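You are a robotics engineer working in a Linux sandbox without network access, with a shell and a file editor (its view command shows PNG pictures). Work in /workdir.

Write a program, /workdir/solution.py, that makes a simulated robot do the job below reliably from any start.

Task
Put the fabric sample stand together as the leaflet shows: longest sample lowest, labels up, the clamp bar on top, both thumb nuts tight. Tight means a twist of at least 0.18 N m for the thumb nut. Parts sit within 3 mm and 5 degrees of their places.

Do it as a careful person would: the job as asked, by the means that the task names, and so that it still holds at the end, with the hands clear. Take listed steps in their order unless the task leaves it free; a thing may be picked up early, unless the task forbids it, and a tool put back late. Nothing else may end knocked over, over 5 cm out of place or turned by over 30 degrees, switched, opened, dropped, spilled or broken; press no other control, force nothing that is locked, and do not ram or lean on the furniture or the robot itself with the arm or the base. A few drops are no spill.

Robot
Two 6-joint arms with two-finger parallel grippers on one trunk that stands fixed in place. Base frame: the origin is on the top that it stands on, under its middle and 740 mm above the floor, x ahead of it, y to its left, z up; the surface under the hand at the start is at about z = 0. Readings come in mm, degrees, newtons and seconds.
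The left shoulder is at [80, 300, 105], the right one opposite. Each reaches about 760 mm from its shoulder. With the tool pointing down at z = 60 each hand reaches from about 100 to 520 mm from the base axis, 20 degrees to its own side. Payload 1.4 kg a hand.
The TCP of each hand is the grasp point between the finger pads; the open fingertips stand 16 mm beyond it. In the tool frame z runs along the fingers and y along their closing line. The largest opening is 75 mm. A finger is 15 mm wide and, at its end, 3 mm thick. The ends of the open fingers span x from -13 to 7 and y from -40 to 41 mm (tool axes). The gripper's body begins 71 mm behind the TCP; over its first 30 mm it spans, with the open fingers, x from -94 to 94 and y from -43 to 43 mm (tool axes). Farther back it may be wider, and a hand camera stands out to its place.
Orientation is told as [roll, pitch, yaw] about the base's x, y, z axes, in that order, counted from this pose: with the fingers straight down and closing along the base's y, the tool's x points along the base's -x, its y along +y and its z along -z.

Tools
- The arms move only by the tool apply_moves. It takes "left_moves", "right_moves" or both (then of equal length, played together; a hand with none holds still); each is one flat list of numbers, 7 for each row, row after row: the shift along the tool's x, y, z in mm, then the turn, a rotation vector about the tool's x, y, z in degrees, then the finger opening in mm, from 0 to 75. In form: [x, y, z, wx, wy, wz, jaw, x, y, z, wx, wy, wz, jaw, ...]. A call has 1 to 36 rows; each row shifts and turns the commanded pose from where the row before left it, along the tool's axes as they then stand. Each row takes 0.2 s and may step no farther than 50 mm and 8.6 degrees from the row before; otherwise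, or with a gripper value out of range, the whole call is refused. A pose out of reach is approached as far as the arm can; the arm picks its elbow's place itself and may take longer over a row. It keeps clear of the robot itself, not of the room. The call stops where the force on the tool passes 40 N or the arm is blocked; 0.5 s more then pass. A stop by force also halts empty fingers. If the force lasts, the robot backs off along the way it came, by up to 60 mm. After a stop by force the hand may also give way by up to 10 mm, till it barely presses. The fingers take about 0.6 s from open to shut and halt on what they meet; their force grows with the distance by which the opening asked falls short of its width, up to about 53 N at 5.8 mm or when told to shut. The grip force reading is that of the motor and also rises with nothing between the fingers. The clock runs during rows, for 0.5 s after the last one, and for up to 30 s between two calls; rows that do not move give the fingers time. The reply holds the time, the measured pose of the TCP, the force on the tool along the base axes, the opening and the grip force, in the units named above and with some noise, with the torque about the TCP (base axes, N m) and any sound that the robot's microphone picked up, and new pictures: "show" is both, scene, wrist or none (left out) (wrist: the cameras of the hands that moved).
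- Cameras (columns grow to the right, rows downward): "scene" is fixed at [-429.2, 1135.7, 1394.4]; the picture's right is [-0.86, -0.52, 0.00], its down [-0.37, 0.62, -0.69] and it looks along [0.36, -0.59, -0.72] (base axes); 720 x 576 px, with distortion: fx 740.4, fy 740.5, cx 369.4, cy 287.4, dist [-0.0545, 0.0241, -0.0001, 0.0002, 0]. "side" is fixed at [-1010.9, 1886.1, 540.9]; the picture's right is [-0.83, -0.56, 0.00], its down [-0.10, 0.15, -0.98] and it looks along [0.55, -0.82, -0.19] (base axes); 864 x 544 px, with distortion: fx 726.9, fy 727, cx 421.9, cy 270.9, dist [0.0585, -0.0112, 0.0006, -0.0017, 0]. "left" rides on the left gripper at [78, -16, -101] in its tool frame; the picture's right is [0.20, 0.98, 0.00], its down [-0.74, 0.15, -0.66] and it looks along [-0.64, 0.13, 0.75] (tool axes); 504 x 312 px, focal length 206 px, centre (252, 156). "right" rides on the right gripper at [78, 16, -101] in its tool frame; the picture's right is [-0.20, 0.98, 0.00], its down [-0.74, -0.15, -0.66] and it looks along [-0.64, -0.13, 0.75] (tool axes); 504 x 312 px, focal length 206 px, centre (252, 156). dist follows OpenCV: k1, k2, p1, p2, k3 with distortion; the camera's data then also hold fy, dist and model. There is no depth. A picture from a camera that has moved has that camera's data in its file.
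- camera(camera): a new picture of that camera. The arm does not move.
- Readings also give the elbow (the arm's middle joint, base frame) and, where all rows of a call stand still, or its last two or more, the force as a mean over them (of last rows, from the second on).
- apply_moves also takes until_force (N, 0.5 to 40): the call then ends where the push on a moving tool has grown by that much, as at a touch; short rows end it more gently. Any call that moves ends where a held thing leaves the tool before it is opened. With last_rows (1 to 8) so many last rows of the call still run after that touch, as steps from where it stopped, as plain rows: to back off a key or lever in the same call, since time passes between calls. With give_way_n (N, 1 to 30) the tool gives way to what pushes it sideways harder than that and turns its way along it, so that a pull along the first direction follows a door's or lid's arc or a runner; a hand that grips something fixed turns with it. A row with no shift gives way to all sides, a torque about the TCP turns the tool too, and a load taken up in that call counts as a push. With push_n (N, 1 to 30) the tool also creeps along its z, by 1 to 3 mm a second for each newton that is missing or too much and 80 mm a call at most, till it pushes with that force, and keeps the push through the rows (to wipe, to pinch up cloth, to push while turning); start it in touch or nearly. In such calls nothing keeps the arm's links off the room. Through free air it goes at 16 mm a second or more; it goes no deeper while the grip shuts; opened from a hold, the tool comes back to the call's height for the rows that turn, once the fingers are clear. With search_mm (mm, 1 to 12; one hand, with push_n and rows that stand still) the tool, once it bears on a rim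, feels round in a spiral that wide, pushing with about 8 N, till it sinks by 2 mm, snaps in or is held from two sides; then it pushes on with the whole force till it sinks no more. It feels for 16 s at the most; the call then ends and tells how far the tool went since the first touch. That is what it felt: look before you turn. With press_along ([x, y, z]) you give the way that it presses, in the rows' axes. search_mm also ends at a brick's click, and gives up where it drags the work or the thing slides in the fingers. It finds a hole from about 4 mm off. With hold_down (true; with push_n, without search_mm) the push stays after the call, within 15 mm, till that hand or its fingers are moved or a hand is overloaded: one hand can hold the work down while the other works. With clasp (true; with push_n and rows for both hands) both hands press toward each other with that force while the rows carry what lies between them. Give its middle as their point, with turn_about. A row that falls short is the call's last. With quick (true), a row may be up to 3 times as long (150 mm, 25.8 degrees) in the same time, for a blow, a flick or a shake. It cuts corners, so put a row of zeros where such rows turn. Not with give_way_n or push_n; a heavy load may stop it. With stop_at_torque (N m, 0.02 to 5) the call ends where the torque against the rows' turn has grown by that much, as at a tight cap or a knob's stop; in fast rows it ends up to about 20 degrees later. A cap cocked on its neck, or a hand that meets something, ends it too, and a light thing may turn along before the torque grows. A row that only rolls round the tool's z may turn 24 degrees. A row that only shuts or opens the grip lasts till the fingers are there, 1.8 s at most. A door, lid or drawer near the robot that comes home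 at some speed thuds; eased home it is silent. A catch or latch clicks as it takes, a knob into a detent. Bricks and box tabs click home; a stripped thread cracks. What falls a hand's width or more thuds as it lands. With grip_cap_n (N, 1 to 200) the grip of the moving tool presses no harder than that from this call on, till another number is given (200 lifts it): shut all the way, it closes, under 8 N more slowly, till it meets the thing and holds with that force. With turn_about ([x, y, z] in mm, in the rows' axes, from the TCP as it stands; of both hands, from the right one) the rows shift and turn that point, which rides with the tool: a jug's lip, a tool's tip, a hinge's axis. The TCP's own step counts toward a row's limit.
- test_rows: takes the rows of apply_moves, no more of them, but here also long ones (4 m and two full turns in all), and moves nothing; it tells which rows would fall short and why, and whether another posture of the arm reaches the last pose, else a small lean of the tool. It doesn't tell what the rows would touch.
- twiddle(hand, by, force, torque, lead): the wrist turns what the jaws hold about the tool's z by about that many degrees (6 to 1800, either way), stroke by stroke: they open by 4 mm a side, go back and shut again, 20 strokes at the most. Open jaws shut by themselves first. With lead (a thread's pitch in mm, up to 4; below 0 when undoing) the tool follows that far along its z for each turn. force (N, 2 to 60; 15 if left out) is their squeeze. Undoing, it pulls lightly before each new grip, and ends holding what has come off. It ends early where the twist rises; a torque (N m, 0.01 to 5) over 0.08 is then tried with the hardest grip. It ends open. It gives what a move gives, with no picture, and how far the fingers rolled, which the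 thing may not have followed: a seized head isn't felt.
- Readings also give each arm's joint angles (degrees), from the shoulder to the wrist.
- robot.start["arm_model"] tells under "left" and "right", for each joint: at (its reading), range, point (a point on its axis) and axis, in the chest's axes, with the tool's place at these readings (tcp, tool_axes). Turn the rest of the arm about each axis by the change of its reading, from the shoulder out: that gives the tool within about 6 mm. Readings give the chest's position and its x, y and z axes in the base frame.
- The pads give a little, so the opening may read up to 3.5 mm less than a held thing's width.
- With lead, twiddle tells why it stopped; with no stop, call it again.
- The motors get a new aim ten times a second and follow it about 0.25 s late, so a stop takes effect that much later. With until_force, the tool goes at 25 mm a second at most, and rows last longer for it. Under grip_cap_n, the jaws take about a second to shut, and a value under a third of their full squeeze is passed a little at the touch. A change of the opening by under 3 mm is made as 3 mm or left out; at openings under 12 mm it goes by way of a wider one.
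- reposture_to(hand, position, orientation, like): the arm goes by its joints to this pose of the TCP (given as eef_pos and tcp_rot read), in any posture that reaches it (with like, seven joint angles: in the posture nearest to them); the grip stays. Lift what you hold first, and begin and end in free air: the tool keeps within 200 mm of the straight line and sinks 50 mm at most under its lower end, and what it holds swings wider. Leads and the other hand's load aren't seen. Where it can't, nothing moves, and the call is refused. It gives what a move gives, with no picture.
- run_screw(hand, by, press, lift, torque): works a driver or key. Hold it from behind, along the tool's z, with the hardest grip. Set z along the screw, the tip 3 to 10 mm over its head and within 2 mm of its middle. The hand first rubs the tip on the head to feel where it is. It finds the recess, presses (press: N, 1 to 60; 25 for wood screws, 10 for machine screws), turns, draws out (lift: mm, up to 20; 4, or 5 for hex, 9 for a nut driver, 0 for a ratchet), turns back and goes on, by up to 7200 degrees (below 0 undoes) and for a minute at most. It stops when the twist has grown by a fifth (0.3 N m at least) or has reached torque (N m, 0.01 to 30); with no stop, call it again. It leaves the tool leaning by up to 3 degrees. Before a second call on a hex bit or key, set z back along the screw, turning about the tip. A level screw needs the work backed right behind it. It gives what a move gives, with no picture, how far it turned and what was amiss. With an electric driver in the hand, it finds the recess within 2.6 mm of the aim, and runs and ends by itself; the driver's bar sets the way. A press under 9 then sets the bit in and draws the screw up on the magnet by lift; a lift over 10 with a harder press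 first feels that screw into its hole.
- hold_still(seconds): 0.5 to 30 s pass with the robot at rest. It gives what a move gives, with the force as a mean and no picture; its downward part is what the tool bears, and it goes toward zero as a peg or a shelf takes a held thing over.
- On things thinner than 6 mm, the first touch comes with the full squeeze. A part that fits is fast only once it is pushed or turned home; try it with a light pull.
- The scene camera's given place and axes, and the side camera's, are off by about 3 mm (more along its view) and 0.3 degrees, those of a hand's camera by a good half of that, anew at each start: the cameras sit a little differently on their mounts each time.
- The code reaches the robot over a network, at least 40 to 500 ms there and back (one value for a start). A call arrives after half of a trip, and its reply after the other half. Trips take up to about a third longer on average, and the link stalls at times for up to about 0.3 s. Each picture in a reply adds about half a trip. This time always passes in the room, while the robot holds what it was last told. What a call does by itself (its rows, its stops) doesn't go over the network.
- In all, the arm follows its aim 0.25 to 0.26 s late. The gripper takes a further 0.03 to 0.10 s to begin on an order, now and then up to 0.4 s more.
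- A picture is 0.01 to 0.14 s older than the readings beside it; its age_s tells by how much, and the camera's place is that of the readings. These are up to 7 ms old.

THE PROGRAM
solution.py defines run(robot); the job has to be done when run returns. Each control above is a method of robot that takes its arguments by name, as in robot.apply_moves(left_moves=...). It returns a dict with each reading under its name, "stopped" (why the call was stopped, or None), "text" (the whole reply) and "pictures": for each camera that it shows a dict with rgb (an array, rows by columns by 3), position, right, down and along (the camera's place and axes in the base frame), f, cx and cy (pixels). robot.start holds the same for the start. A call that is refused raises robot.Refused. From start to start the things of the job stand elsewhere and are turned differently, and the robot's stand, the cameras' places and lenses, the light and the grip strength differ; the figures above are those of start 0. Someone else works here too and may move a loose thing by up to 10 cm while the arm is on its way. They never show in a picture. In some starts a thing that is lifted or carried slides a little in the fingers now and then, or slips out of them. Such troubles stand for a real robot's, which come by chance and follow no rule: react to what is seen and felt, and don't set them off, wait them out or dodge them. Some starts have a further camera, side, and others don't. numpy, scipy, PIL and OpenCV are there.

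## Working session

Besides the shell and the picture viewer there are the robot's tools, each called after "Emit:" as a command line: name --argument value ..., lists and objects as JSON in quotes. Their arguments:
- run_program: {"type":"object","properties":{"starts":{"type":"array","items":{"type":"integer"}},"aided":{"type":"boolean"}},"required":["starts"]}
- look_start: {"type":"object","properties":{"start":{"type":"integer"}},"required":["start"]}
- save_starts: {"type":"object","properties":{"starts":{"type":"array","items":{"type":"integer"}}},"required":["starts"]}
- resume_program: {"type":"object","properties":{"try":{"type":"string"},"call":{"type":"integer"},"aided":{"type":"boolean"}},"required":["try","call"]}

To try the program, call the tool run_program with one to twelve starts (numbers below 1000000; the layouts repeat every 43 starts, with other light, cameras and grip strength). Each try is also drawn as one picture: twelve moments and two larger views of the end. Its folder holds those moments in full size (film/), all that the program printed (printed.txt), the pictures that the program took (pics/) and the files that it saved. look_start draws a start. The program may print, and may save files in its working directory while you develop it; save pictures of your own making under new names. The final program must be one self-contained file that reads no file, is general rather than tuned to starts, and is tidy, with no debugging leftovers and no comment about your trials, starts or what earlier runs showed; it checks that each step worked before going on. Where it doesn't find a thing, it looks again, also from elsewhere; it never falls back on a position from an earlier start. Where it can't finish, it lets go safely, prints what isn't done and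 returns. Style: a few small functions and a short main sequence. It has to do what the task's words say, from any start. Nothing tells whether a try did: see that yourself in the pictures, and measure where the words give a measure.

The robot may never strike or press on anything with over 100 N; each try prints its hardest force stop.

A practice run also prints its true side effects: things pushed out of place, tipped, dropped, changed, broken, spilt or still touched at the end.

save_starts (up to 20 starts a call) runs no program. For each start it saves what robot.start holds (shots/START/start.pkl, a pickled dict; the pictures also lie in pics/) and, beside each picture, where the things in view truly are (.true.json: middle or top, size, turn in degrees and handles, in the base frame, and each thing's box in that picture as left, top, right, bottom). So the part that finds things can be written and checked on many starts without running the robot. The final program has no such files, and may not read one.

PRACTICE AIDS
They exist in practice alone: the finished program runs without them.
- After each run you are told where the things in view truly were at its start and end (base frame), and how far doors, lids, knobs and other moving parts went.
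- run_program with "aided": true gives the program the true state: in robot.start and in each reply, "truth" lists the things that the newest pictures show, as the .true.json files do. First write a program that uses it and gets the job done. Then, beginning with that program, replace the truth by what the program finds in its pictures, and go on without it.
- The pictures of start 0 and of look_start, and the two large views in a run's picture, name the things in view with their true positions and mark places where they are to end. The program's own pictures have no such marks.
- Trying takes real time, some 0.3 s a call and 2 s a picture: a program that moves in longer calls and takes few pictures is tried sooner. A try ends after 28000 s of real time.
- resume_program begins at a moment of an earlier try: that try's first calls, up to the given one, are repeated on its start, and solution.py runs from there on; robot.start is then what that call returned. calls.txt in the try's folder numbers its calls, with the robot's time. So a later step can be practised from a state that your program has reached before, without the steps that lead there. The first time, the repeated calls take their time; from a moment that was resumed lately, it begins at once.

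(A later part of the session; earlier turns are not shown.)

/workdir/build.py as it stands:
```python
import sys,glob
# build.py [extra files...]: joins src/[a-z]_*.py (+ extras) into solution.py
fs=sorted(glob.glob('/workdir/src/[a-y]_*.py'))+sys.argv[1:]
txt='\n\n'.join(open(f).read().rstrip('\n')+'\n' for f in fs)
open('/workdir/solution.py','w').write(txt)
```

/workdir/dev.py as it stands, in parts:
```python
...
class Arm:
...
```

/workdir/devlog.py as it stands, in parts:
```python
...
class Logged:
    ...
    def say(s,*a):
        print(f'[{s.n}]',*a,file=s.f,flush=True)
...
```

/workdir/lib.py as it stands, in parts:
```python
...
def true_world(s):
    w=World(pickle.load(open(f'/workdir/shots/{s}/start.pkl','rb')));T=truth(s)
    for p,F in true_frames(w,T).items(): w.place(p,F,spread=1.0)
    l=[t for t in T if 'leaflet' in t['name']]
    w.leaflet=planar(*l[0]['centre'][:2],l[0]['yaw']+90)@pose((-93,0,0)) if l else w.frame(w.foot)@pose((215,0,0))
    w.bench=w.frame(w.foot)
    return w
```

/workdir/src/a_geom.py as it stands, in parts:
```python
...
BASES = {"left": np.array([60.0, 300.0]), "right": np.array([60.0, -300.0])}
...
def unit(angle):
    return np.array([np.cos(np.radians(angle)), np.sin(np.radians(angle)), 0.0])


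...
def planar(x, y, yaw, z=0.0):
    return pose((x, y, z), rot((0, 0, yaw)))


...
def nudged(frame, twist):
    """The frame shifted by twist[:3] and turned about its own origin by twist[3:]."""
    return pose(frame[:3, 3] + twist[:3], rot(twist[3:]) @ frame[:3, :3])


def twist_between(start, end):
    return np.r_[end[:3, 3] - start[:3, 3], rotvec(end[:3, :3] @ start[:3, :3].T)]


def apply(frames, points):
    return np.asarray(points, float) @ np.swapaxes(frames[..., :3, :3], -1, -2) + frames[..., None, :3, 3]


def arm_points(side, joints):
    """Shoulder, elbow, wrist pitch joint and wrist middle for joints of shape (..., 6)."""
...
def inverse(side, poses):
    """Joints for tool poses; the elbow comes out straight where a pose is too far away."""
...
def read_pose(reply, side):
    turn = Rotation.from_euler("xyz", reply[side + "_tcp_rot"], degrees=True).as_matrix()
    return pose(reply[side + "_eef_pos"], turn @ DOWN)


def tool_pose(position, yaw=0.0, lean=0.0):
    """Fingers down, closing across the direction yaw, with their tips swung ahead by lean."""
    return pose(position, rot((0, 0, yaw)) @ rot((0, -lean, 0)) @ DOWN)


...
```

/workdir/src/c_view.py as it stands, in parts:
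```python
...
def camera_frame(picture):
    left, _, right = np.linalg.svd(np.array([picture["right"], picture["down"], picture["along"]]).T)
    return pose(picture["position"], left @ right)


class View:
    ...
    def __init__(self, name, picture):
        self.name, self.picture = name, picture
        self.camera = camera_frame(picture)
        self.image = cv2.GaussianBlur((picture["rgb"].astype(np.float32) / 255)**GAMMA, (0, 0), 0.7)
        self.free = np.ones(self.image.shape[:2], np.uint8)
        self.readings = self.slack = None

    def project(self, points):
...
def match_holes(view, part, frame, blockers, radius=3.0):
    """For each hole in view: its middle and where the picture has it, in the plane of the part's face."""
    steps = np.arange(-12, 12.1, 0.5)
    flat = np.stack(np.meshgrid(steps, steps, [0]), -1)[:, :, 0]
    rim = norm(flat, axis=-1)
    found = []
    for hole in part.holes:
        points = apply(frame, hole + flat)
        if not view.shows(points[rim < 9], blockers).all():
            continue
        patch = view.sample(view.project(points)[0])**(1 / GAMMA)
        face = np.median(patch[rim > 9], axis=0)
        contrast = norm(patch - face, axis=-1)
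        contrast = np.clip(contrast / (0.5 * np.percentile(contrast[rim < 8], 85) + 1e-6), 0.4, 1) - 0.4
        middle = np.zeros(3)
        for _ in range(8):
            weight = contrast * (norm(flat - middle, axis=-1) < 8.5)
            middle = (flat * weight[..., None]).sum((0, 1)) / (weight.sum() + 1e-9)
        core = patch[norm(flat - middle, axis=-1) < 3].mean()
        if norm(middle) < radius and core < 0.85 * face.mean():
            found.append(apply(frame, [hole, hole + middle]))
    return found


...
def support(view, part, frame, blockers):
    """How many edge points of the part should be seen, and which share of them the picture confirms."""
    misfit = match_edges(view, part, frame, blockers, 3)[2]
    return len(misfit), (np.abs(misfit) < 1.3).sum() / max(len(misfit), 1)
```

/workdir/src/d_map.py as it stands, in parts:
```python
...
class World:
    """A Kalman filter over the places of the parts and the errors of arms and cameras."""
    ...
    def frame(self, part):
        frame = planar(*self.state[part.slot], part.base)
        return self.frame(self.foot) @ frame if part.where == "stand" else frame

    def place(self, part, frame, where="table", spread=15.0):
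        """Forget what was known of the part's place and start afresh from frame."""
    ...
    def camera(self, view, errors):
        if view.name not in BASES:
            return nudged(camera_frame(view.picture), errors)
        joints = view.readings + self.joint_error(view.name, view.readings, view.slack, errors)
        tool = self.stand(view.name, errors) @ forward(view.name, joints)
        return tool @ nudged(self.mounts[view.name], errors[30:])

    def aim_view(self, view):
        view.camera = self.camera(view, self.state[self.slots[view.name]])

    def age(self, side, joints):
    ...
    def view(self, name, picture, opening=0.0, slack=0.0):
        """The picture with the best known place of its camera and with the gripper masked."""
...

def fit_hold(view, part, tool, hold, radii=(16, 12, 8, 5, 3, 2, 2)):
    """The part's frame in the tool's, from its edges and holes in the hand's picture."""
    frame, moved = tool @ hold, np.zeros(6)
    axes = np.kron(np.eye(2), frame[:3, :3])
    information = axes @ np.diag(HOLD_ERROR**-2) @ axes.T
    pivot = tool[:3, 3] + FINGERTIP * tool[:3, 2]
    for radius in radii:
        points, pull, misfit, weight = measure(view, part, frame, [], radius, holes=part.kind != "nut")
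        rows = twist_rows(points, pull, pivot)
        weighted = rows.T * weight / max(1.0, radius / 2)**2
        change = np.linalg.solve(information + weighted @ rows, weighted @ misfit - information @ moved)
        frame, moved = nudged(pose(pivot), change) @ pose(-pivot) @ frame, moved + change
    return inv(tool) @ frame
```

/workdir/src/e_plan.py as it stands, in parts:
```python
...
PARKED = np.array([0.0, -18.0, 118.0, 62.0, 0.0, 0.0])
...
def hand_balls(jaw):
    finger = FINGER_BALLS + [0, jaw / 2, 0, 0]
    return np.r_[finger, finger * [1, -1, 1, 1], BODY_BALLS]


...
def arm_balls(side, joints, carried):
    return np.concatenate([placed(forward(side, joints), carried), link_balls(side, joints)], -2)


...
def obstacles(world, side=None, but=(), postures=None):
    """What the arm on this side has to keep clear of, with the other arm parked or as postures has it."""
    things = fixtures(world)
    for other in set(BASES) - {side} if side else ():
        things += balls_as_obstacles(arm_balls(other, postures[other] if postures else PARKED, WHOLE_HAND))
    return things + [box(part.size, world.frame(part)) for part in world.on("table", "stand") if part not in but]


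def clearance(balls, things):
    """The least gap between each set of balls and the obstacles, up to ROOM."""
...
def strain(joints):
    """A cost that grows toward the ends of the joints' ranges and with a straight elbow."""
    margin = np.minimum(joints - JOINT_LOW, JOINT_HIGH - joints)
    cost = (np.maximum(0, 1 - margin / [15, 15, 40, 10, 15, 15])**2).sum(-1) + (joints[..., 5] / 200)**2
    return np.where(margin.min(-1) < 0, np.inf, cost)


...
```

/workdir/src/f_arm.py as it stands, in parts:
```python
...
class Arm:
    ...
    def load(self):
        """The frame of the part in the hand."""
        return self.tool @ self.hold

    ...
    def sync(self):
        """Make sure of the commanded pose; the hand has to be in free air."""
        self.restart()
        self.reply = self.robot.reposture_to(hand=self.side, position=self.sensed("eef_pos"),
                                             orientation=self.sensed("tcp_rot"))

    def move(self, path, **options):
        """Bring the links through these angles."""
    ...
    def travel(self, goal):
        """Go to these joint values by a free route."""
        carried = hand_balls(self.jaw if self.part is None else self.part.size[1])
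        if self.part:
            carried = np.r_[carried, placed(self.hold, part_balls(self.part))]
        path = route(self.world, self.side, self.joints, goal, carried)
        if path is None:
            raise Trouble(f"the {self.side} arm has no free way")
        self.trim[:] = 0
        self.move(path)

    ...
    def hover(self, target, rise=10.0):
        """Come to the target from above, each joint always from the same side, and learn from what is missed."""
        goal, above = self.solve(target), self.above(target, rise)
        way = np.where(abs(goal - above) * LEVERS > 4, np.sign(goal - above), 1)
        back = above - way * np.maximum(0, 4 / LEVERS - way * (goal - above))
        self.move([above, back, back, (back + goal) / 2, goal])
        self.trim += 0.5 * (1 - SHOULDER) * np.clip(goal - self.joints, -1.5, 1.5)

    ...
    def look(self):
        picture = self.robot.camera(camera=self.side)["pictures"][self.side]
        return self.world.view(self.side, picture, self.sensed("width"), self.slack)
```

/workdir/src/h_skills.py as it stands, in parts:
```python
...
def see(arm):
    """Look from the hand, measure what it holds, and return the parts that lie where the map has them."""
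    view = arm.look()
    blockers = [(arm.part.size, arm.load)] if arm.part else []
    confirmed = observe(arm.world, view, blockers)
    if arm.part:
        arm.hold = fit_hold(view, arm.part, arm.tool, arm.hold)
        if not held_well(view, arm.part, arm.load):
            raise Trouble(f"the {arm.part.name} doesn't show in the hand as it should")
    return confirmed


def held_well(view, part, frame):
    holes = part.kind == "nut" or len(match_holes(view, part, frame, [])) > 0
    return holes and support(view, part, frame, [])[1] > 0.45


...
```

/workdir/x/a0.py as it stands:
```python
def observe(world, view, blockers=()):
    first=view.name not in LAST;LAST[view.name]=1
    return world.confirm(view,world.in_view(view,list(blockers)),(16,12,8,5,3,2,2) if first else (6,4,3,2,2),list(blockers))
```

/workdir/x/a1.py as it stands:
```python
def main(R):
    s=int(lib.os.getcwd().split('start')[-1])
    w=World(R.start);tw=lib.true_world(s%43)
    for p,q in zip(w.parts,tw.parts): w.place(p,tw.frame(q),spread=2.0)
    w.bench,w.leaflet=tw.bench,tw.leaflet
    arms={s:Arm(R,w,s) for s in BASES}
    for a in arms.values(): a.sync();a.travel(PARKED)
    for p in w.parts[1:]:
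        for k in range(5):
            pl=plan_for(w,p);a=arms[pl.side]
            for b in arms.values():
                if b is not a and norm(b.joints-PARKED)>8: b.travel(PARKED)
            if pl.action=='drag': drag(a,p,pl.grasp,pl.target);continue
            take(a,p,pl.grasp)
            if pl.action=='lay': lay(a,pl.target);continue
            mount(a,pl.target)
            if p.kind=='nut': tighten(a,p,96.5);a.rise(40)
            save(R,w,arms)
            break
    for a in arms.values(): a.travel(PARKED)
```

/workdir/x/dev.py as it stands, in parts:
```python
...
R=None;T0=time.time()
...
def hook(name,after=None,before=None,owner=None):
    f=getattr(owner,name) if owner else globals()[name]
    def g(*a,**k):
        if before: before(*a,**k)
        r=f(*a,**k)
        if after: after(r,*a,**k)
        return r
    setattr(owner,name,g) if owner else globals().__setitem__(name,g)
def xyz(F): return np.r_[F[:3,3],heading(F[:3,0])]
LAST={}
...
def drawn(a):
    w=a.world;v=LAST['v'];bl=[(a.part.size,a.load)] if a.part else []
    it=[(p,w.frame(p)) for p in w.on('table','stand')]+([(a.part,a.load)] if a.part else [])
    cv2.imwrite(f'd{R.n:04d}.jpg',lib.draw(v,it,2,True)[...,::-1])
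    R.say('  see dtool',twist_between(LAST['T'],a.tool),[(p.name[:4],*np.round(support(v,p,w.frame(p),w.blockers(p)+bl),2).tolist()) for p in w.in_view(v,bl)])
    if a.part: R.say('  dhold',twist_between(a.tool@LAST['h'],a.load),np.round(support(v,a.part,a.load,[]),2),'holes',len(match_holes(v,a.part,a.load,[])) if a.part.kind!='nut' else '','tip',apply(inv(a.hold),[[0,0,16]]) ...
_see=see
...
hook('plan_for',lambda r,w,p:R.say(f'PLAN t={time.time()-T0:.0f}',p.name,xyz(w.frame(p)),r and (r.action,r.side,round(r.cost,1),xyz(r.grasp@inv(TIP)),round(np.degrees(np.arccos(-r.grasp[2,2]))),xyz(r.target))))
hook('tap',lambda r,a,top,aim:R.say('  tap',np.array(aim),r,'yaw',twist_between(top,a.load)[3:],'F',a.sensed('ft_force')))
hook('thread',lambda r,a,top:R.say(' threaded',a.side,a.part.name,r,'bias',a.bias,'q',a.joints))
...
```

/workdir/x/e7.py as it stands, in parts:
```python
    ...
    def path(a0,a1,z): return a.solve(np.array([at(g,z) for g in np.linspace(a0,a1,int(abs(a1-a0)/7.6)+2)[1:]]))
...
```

View /workdir/v/m.png

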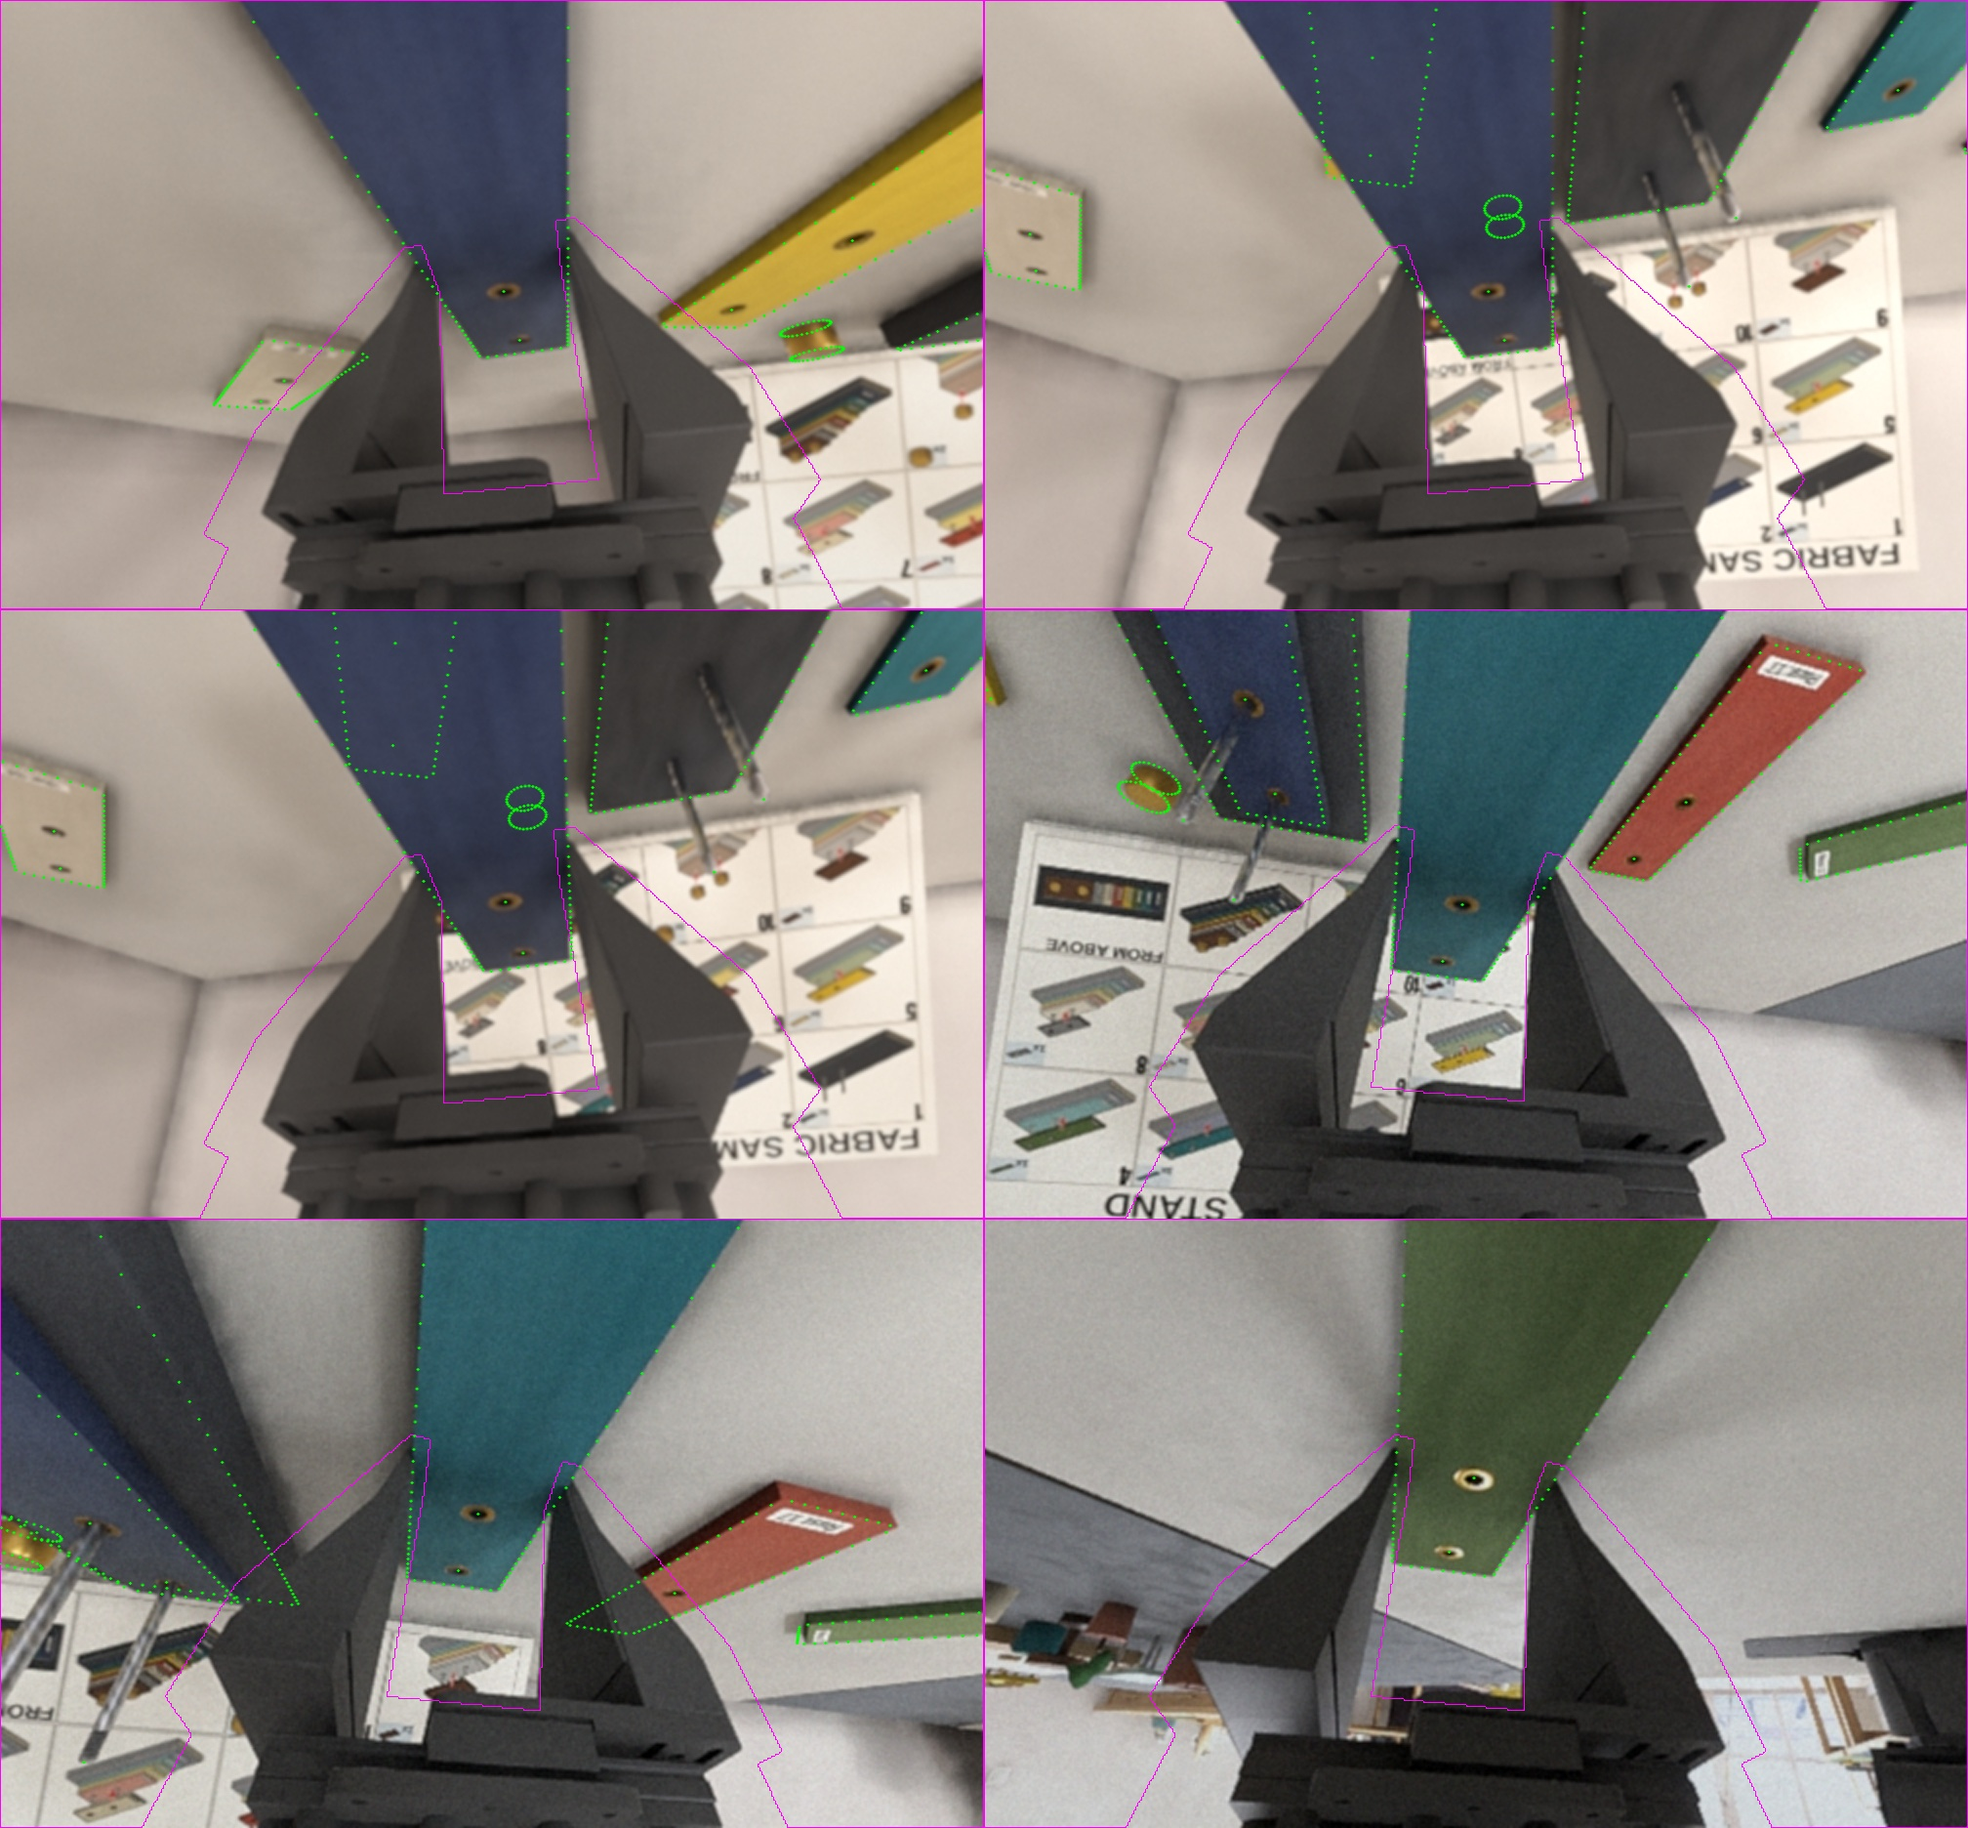

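```bash
cd /workdir && cat > t/creep.py <<'E'
import sys;sys.path.insert(0,'/workdir')
from lib import *
L=pickle.load(open(f'/workdir/runs/{sys.argv[1]}/log.pkl','rb'));w=World(L[0]['reply'])
for a,b in zip(L,L[1:]):
    if b['name']=='camera' and b['kw']['camera'] in BASES and a['name']!='camera':
        s=b['kw']['camera'];p=b['reply']['pictures'][s]
        print(b['n'],s,twist_between(read_pose(a['reply'],s),camera_frame(p)@inv(w.mounts[s])),p.get('age_s'),len(a['kw'].get(s+'_moves',[]))//7,round(b['dt'],1))
print([ (k,round(sum(e['dt'] for e in L[1:] if e['name']==k)),sum(e['name']==k for e in L[1:])) for k in set(e['name'] for e in L[1:])], sum(len(v)//7 for e in L[1:] for k,v in e['kw'].items() if 'moves' in k))
print(L[-1]['reply'].keys(), L[-1]['reply']['text'])
E
python3 t/creep.py 022_start0
```

```text
6 right [ 0.44  0.33  0.5   0.09 -0.16 -0.24] 0.039 4 1.2
8 right [ 1.67  0.63  0.32  0.16 -0.34  0.05] 0.045 3 0.5
12 right [-0.6   0.14  0.01  0.06  0.06 -0.03] 0.046 3 0.4
15 right [-1.66 -1.31 -0.49 -0.36  0.42 -0.35] 0.03 5 0.7
109 right [-0.17  0.12  0.29 -0.02 -0.04 -0.09] 0.023 14 0.7
138 left [ 0.05  0.02 -0.2   0.06 -0.16  0.28] 0.023 6 0.6
140 left [ 1.12 -0.82  0.06 -0.18 -0.35  0.04] 0.039 3 0.4
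144 left [-0.16 -0.01 -0.26  0.04 -0.05 -0.08] 0.033 3 0.7
147 left [-2.41  1.43 -0.99  0.42  0.56 -0.17] 0.052 3 0.5
189 left [ 0.37 -0.51 -0.14  0.09  0.05  0.06] 0.025 21 0.8
191 left [ 0.82 -0.47 -0.53  0.16 -0.02 -0.03] 0.053 3 0.5
195 left [ 0.33 -0.8  -0.09  0.05  0.04 -0.07] 0.035 3 0.4
[('reposture_to', 1, 2), ('camera', 7, 12), ('apply_moves', 250, 181)] 1194
dict_keys(['stopped', 'text', 'taken', 'truth', 'pictures']) taken
```

```bash
cd /workdir
python3 - <<'E'
p='/workdir/src/c_view.py';s=open(p).read()
old=s[s.index("        contrast = norm(patch - face, axis=-1)\n"):s.index("            found.append(apply(frame, [hole, hole + middle]))")]
new='''        contrast = norm(patch - face, axis=-1)
        level, grain = np.percentile(contrast[rim < 8], 85), np.median(contrast[rim > 9])
        contrast = np.clip(contrast / (0.5 * level + 1e-6), 0.4, 1) - 0.4
        middle = np.zeros(3)
        for _ in range(8):
            weight = contrast * (norm(flat - middle, axis=-1) < 8.5)
            middle = (flat * weight[..., None]).sum((0, 1)) / (weight.sum() + 1e-9)
        if norm(middle) < radius and level > 0.03 + 2 * grain:
'''
s=s.replace(old,new)
s=s.replace("        self.readings = self.slack = None\n","        self.readings = self.slack = self.tool = None\n")
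open(p,'w').write(s)
p='/workdir/src/d_map.py';s=open(p).read()
s=s.replace('''        view.camera = self.camera(view, self.state[self.slots[view.name]])
''','''        errors = self.state[self.slots[view.name]]
        view.camera = self.camera(view, errors)
        if view.name in BASES:
            view.tool = view.camera @ inv(nudged(self.mounts[view.name], errors[30:]))
''')
s=s.replace('''def fit_hold(view, part, tool, hold, radii=(16, 12, 8, 5, 3, 2, 2)):
    """The part's frame in the tool's, from its edges and holes in the hand's picture."""
''','''def fit_hold(view, part, hold, radii=(16, 12, 8, 5, 3, 2, 2)):
    """The part's frame in the tool's, from its edges and holes in the hand's picture."""
    tool = view.tool
''')
open(p,'w').write(s)
p='/workdir/src/h_skills.py';s=open(p).read()
s=s.replace("fit_hold(view, arm.part, arm.tool, arm.hold)","fit_hold(view, arm.part, arm.hold)").replace("held_well(view, arm.part, arm.load)","held_well(view, arm.part, view.tool @ arm.hold)").replace("blockers = [(arm.part.size, arm.load)]","blockers = [(arm.part.size, view.tool @ arm.hold)]")
open(p,'w').write(s)
p='/workdir/src/f_arm.py';s=open(p).read()
s=s.replace('''        self.trim[:] = 0
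        self.move(path)''','''        self.trim[:] = 0
        self.move(path, rest=3)''')
open(p,'w').write(s)
p='/workdir/x/dev.py';s=open(p).read()
s=s.replace("v=LAST['v'];bl=[(a.part.size,a.load)] if a.part else []","v=LAST['v'];H=a.part and v.tool@a.hold;bl=[(a.part.size,H)] if a.part else []").replace("[(a.part,a.load)] if a.part","[(a.part,H)] if a.part").replace("support(v,a.part,a.load,[])","support(v,a.part,H,[])").replace("match_holes(v,a.part,a.load,[])","match_holes(v,a.part,H,[])").replace("'load',xyz(a.load),true_of","'load',xyz(H),'creep',twist_between(a.tool,v.tool)[:3],true_of")
open(p,'w').write(s)
E
cat > t/taps.py <<'E'
import sys;sys.path.insert(0,'/workdir')
from lib import *
L=pickle.load(open(f'/workdir/runs/{sys.argv[1]}/log.pkl','rb'))
for n in range(int(sys.argv[2]),int(sys.argv[3])):
    e=[e for e in L if e.get('n')==n][0];s='left' if 'left_moves' in e['kw'] else 'right'
    if e['name']=='apply_moves': print(n,len(e['kw'][s+'_moves'])//7,read_pose(e['reply'],s)[:3,3],inverse(s,read_pose(e['reply'],s)))
E
python3 t/taps.py 022_start0 17 34
python3 build.py x/a0.py x/dev.py x/a1.py && python3 -c "import solution"
```

```text
17 6 [387.9  29.1 120.9] [ 47.74  36.57  57.05  69.79 -17.6  -43.62]
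18 8 [388.9  28.6 117.1] [ 47.59  37.13  56.92  69.81 -17.49 -43.34]
19 7 [388.3  24.5 122.7] [ 47.3   35.65  58.13  69.49 -17.48 -43.18]
20 8 [388.6  24.1 116.8] [ 47.22  36.18  58.53  69.19 -17.39 -43.01]
21 7 [389.   22.6 118.7] [ 46.96  35.67  58.94  68.98 -17.08 -42.86]
22 8 [390.   22.  116.9] [ 46.86  35.81  59.13  68.74 -17.17 -42.7 ]
23 7 [387.3  24.  119. ] [ 47.29  35.47  59.22  68.82 -17.29 -43.05]
24 8 [388.3  24.2 116.5] [ 47.2   35.73  59.36  68.48 -17.21 -42.81]
25 7 [390.7  23.  120.4] [ 46.87  35.76  58.46  69.03 -17.17 -42.87]
26 6 [389.3  22.5 118.5] [ 47.11  35.63  59.09  68.85 -17.65 -43.1 ]
27 6 [389.4  24.1 118.8] [ 47.12  35.59  59.12  68.49 -17.27 -42.72]
28 8 [390.2  24.1 116.5] [ 47.07  35.71  59.45  68.06 -17.3  -42.59]
29 7 [387.4  22.6 119.1] [ 47.16  35.18  59.68  68.61 -17.25 -42.92]
30 5 [387.9  22.5 116.9] [ 47.15  35.86  59.01  69.16 -17.38 -42.98]
31 7 [390.6  22.6 119.4] [ 46.91  35.65  58.88  68.74 -17.34 -42.73]
32 8 [391.2  22.9 116.7] [ 46.88  36.05  58.81  68.67 -17.32 -42.68]
33 7 [389.5  23.7 119.2] [ 47.08  35.75  58.75  68.87 -17.3  -42.83]
```

```bash
cd /workdir && sed -i 's/self.trim += 0.5 \* (1 - SHOULDER) \* np.clip/self.trim += (0.5 - 0.2 * SHOULDER) * np.clip/' src/f_arm.py && sed -i "s/'yaw',twist_between(top,a.load)\[3:\]/'hov z',round(LAST['hz'],1),'yaw',twist_between(top,a.load)[3:]/" x/dev.py && cat >> x/dev.py <<'E'
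hook('dip',None,lambda a,d:LAST.update(hz=d-11),owner=Arm)
E
python3 build.py x/a0.py x/dev.py x/a1.py && python3 -c "import solution"
```

```text
(no output)
```

Emit:
run_program --starts '[0]' --aided true

```text
start 0: the program ran to its end; ended at 94 s after 53 calls; force stops 0; side effects: none; picture: runs/023_start0/film.png
truly, at the start (base frame, mm): fabric sample middle [326.0, -241.0, 4.0], turned -90.0 degrees; fabric sample middle [351.0, 142.0, 4.0], turned -87.0 degrees; fabric sample middle [382.0, 447.0, 4.0], turned 46.0 degrees; fabric sample middle [361.0, -112.0, 4.0], turned -113.0 degrees; fabric sample middle [425.0, 258.0, 4.0], turned -91.0 degrees; fabric sample middle [448.0, -393.0, 4.0], turned -140.0 degrees; fabric sample middle [239.0, -382.0, 4.0], turned 53.0 degrees; clamp bar middle [121.0, -56.0, 5.0], turned 132.0 degrees; thumb nut middle [84.0, 121.0, 9.0], turned -24.0 degrees; thumb nut middle [500.0, -70.0, 9.0], turned -24.0 degrees; sample stand foot middle [365.0, 20.0, 49.0], turned -90.0 degrees; sample stand leaflet middle [662.0, 22.0, 133.0], turned -90.0 degrees
truly, at the end (base frame, mm): fabric sample middle [361.0, 19.0, 24.0], turned -90.0 degrees; fabric sample middle [439.0, 141.0, 4.0], turned -87.0 degrees; fabric sample middle [382.0, 447.0, 4.0], turned 46.0 degrees; fabric sample middle [361.0, -112.0, 4.0], turned -113.0 degrees; fabric sample middle [425.0, 258.0, 4.0], turned -91.0 degrees; fabric sample middle [448.0, -393.0, 4.0], turned -140.0 degrees; fabric sample middle [239.0, -382.0, 4.0], turned 53.0 degrees; clamp bar middle [121.0, -56.0, 5.0], turned 132.0 degrees; thumb nut middle [84.0, 121.0, 9.0], turned -24.0 degrees; thumb nut middle [500.0, -70.0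, 9.0], turned -24.0 degrees; sample stand foot middle [365.0, 20.0, 49.0], turned -90.0 degrees; sample stand leaflet middle [662.0, 22.0, 133.0], turned -90.0 degrees
Traceback (most recent call last):
  File "solution.py", line 1176, in run
    try: main(R)
         ~~~~^^^
  File "solution.py", line 1196, in main
    take(a,p,pl.grasp)
    ~~~~^^^^^^^^^^^^^^
  File "solution.py", line 986, in take
    target = approach(arm, part, grasp)
  File "solution.py", line 1146, in g
    r=f(*a,**k)
  File "solution.py", line 974, in approach
    raise Trouble(f"the {part.name} isn't where it was")
<run_path>.Trouble: the teal sample isn't where it was
```

```bash
cd /workdir && cut -c1-240 runs/023_start0/dbg.txt | head -48; cat runs/023_start0/printed.txt | tail -3; python3 - <<'E'
import pickle
L=pickle.load(open('/workdir/runs/023_start0/log.pkl','rb'))
last=None
for e in L:
    t=[t['centre'] for t in e['reply'].get('truth',[]) if t['size'][1]==229]
    if t and t!=last: print(e.get('n'),e['name'],t,e['reply'].get('left_eef_pos'));last=t
E
```

```text
[4] PLAN t=2 navy sample [ 326. -241.    0.    0.] ('mount', 'right', np.float64(0.9), array([ 25.11,   0.  ,   0.  , 180.  ]), 24, array([-3. ,  0. , 19.8,  0. ]))
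[6]   see dtool [-3.37 -1.08  1.67  0.31 -0.2  -0.23] [('foot', 37.0, 0.95), ('navy', 57.0, 1.0), ('yell', 66.0, 0.97), ('beig', 99.0, 0.71), ('grey', 14.0, 0.79), ('seco', 30.0, 0.9)]
[8]   see dtool [-0.32 -0.03  0.24 -0.05 -0.02  0.16] [('foot', 23.0, 0.91), ('navy', 67.0, 1.0), ('yell', 60.0, 1.0), ('beig', 62.0, 0.6), ('seco', 30.0, 0.83)]
[9]  over [-0.88 -1.33 15.03  0.03 -0.06  0.13] [ 326.51 -241.75    0.     -0.44] [([326.0, -241.0, 4.0], -90.0, 0)]
[11]   grip 0 48.8 53.2 tip [ 351.18 -241.95    3.24] F [-2.7, -1.0, 10.7] M [-0.01, 0.19, -0.03]
[12]   see dtool [ 0.03 -0.46  0.38 -0.08 -0.08 -0.13] [('foot', 18.0, 0.83), ('yell', 57.0, 1.0), ('beig', 63.0, 0.75), ('seco', 30.0, 0.87)]
[12]   dhold [ 1.25  0.51 -1.17 -0.45  0.22  0.03] [42.  1.] holes 2 tip [23.41 -0.58  4.5 ] load [ 327.54 -241.48   -0.55   -0.49] creep [-0.26  0.18  0.25] [([327.0, -242.0, 4.0], -91.0, 0)]
[15]   see dtool [-2.36  2.39 -0.94  0.01  0.16  0.38] [('foot', 61.0, 0.92), ('teal', 36.0, 0.97), ('beig', 86.0, 0.78)]
[15]   dhold [-0.39 -0.94 -0.26  0.15  0.02  0.14] [42.    0.98] holes 2 tip [23.82  0.3   4.77] load [357.71 -80.31 110.66   0.93] creep [-0.2   0.4   0.22] [([359.0, -80.0, 114.0], -90.0, 1)]
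[18]   tap [-0.06  6.  ] [0.07 5.9  1.62] hov z 9.8 yaw [-0.77  0.76  0.18] F [-2.0, -2.4, 3.0]
[20]   tap [0. 0.] [-0.83  0.96  1.31] hov z 8.7 yaw [-0.66  0.57  0.2 ] F [-3.8, -3.3, 3.3]
[22]   tap [ 0.25 -0.25] [-0.22  0.32  0.91] hov z 7.4 yaw [-0.84  0.87  0.22] F [-2.9, -1.8, 3.1]
[24]   tap [ 0.5  -0.75] [ 0.3  -1.46  1.4 ] hov z 5.9 yaw [-0.63  0.62  0.13] F [-1.0, -2.0, 4.0]
[26]   tap [1.25 0.  ] [ 1.26 -0.97  1.45] hov z 7.7 yaw [-0.77  0.55  0.01] F [-1.5, -0.7, 3.8]
[28]   tap [1.   0.75] [2.24 0.73 1.42] hov z 5.2 yaw [-0.54  0.52  0.07] F [-1.2, -0.7, 3.1]
[30]   tap [-1.25 -0.75] [-1.76 -0.02  1.36] hov z 12.9 yaw [-0.8   0.63  0.09] F [-2.0, -1.5, 3.4]
[32]   tap [0.75 1.  ] [1.75 0.66 1.59] hov z 8.2 yaw [-0.79  0.53  0.1 ] F [-1.9, -2.0, 3.5]
[35]   tap [-0.75 -1.  ] [-0.79 -1.    1.31] hov z 9.2 yaw [-0.42  0.43  0.31] F [-1.0, -1.5, 2.9]
[37]   tap [0.5 1.5] [-0.29  1.75  1.25] hov z 7.1 yaw [-0.85  0.68  0.09] F [-1.8, -1.8, 2.0]
[41]   tap [0.75 0.25] [0.63 0.05 1.39] hov z 6.4 yaw [-0.74  0.58  0.11] F [-1.0, -1.1, 3.1]
[43]   tap [1.   1.75] [1.43 1.92 1.47] hov z 4.6 yaw [-0.43  0.53  0.29] F [-1.1, -1.0, 2.0]
[45]   tap [-1.25 -2.  ] [-2.24 -2.52 -8.06] hov z 13.0 yaw [-1.64  1.4   0.13] F [-0.8, -0.7, -1.3]
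[45]  threaded right navy sample [-2.26 -2.48] bias [-1.49 -1.68] q [ 47.58  34.77  62.6   67.87 -17.14 -44.34]
[46]  let go [359.55  20.41  23.38   0.79] [360.03  18.65  19.8    0.27] [([361.0, 19.0, 25.0], -90.0, 1)]
[46]   before open M [-0.09, 0.35, 0.02] [1.8, -0.3, 2.3]
[47]   grip 70 69.9 0.1 tip [383.41  21.39  27.52] F [-0.3, -1.9, 3.9] M [-0.15, -0.01, 0.0]
[48] saved /workdir/ck/023_start0_48.pkl
[48] PLAN t=56 teal sample [351.94 143.51   0.     3.45] ('mount', 'left', np.float64(0.5), array([ 18.09,   0.  ,   0.  , 180.  ]), 20, array([ 7.5,  0. , 27.8,  0. ]))
[48]   route 3
[51]   see dtool [-1.26  3.58 -1.12  1.04  0.52 -2.91] [('foot', 56.0, 0.71), ('teal', 56.0, 1.0), ('gree', 69.0, 0.77), ('red ', 78.0, 1.0), ('seco', 30.0, 0.67)]
[53]   see dtool [0.48 0.37 0.18 0.03 0.02 0.01] [('foot', 34.0, 0.79), ('teal', 64.0, 0.11), ('gree', 62.0, 0.79), ('red ', 58.0, 0.98), ('seco', 22.0, 0.64)]
[53] TROUBLE the teal sample isn't where it was
[53] Traceback (most recent call last):
  File "solution.py", line 1176, in run
    try: main(R)
         ~~~~^^^
  File "solution.py", line 1196, in main
    take(a,p,pl.grasp)
    ~~~~^^^^^^^^^^^^^^
  File "solution.py", line 986, in take
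    target = approach(arm, part, grasp)
  File "solution.py", line 1146, in g
    r=f(*a,**k)
  File "solution.py", line 974, in approach
    raise Trouble(f"the {part.name} isn't where it was")
<run_path>.Trouble: the teal sample isn't where it was

[53] END t=61 clock None
    raise Trouble(f"the {part.name} isn't where it was")
<run_path>.Trouble: the teal sample isn't where it was

None start [[351.0, 142.0, 4.0]] [398.0, 294.5, 127.5]
52 apply_moves [[439.0, 141.0, 4.0]] [365.8, 139.8, 44.5]
```

```bash
cd /workdir
python3 - <<'E'
from lib import *
for reach,z,lean,roll in [(200,170,10,0),(200,190,15,0),(200,210,20,0),(160,160,8,0),(380,200,20,0),(400,220,25,0),(440,220,25,0),(380,180,12,0),(230,170,10,100),(230,170,10,-100),(300,170,10,100)]:
    T=tool_pose((60+reach,300,z),0,lean)@planar(0,0,roll);q=inverse('left',T)
    print(reach,z,lean,roll,q,strain(q),apply(T,[[78,-16,-101]])[0],arm_points('left',q)[1])
E
```

```text
200 170 10 0 [  0.   -14.24 105.81  78.43  -0.     0.  ] 0.11760184836830592 [165.65 284.   255.92] [ 15.06 300.   360.99]
200 190 15 0 [  0.   -17.63 103.67  78.96  -0.     0.  ] 0.15652264920405434 [158.52 284.   267.37] [  0.04 300.   356.7 ]
200 210 20 0 [  0.   -20.62 101.36  79.26  -0.     0.  ] 0.1813319769796907 [152.16 284.   278.23] [-12.98 300.   352.18]
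160 160 8 0 [  0.   -21.42 113.01  80.41  -0.     0.  ] 0.2928981105514819 [128.7  284.   249.16] [-16.43 300.   350.86]
380 200 20 0 [ 0.   17.99 66.16 75.84 -0.    0.  ] 0.0071118853197829224 [332.16 284.   268.23] [161.55 300.   356.19]
400 220 25 0 [ 0.   19.41 60.43 75.15 -0.    0.  ] 0.019628907084545504 [346.62 284.   278.57] [167.76 300.   354.09]
440 220 25 0 [ 0.   32.29 40.95 81.75 -0.    0.  ] 0.8482479204685056 [386.62 284.   278.57] [221.04 300.   328.27]
380 180 12 0 [ 0.   25.64 59.38 82.98 -0.    0.  ] 0.6644948796502531 [342.71 284.   262.58] [194.23 300.   343.11]
230 170 10 100 [-12.62 -17.99 110.52  77.71   2.17 -87.57] 0.2652571029042335 [270.28 379.59 269.08] [ -0.07 313.45 356.19]
230 170 10 -100 [ 12.62 -17.99 110.52  77.71  -2.17  87.57] 0.2652571029042335 [301.32 225.96 274.55] [ -0.07 286.55 356.19]
300 170 10 100 [ -9.34  -3.28  98.69  74.72   1.61 -90.8 ] 0.2061355214127327 [340.28 379.59 269.08] [ 64.83 299.21 368.67]
```

```bash
cd /workdir && cat > x/s1.py <<'E'
def main(R):
    s=int(lib.os.getcwd().split('start')[-1])
    w=World(R.start);tw=lib.true_world(s%43)
    for p,q in zip(w.parts,tw.parts): w.place(p,tw.frame(q),spread=2.0)
    w.bench,w.leaflet=tw.bench,tw.leaflet
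    arms={s:Arm(R,w,s) for s in BASES}
    for a in arms.values(): a.sync();a.travel(PARKED)
    R.camera(camera='scene')
    for k,(sw,reach,z,lean,roll) in enumerate([(25,200,190,15,0),(-25,200,190,15,0),(70,180,180,12,0),(0,380,200,20,0)]):
        for side,a in arms.items():
            yaw=sw*(1 if side=='right' else -1)
            q=inverse(side,tool_pose(np.r_[BASES[side],z]+reach*unit(yaw),yaw,lean)@planar(0,0,roll))
            g=clearance(arm_balls(side,q,hand_balls(75)),obstacles(w,side,postures=w.postures))
            R.say(side,sw,g)
            if g<15: continue
            a.travel(q);a.look();R.log[-1]['slack']=a.slack.copy()
            if k==2: a.travel(PARKED)
        if k==1: R.camera(camera='scene')
E
python3 build.py x/a0.py x/dev.py x/s1.py && python3 -c "import solution"
```

```text
(no output)
```

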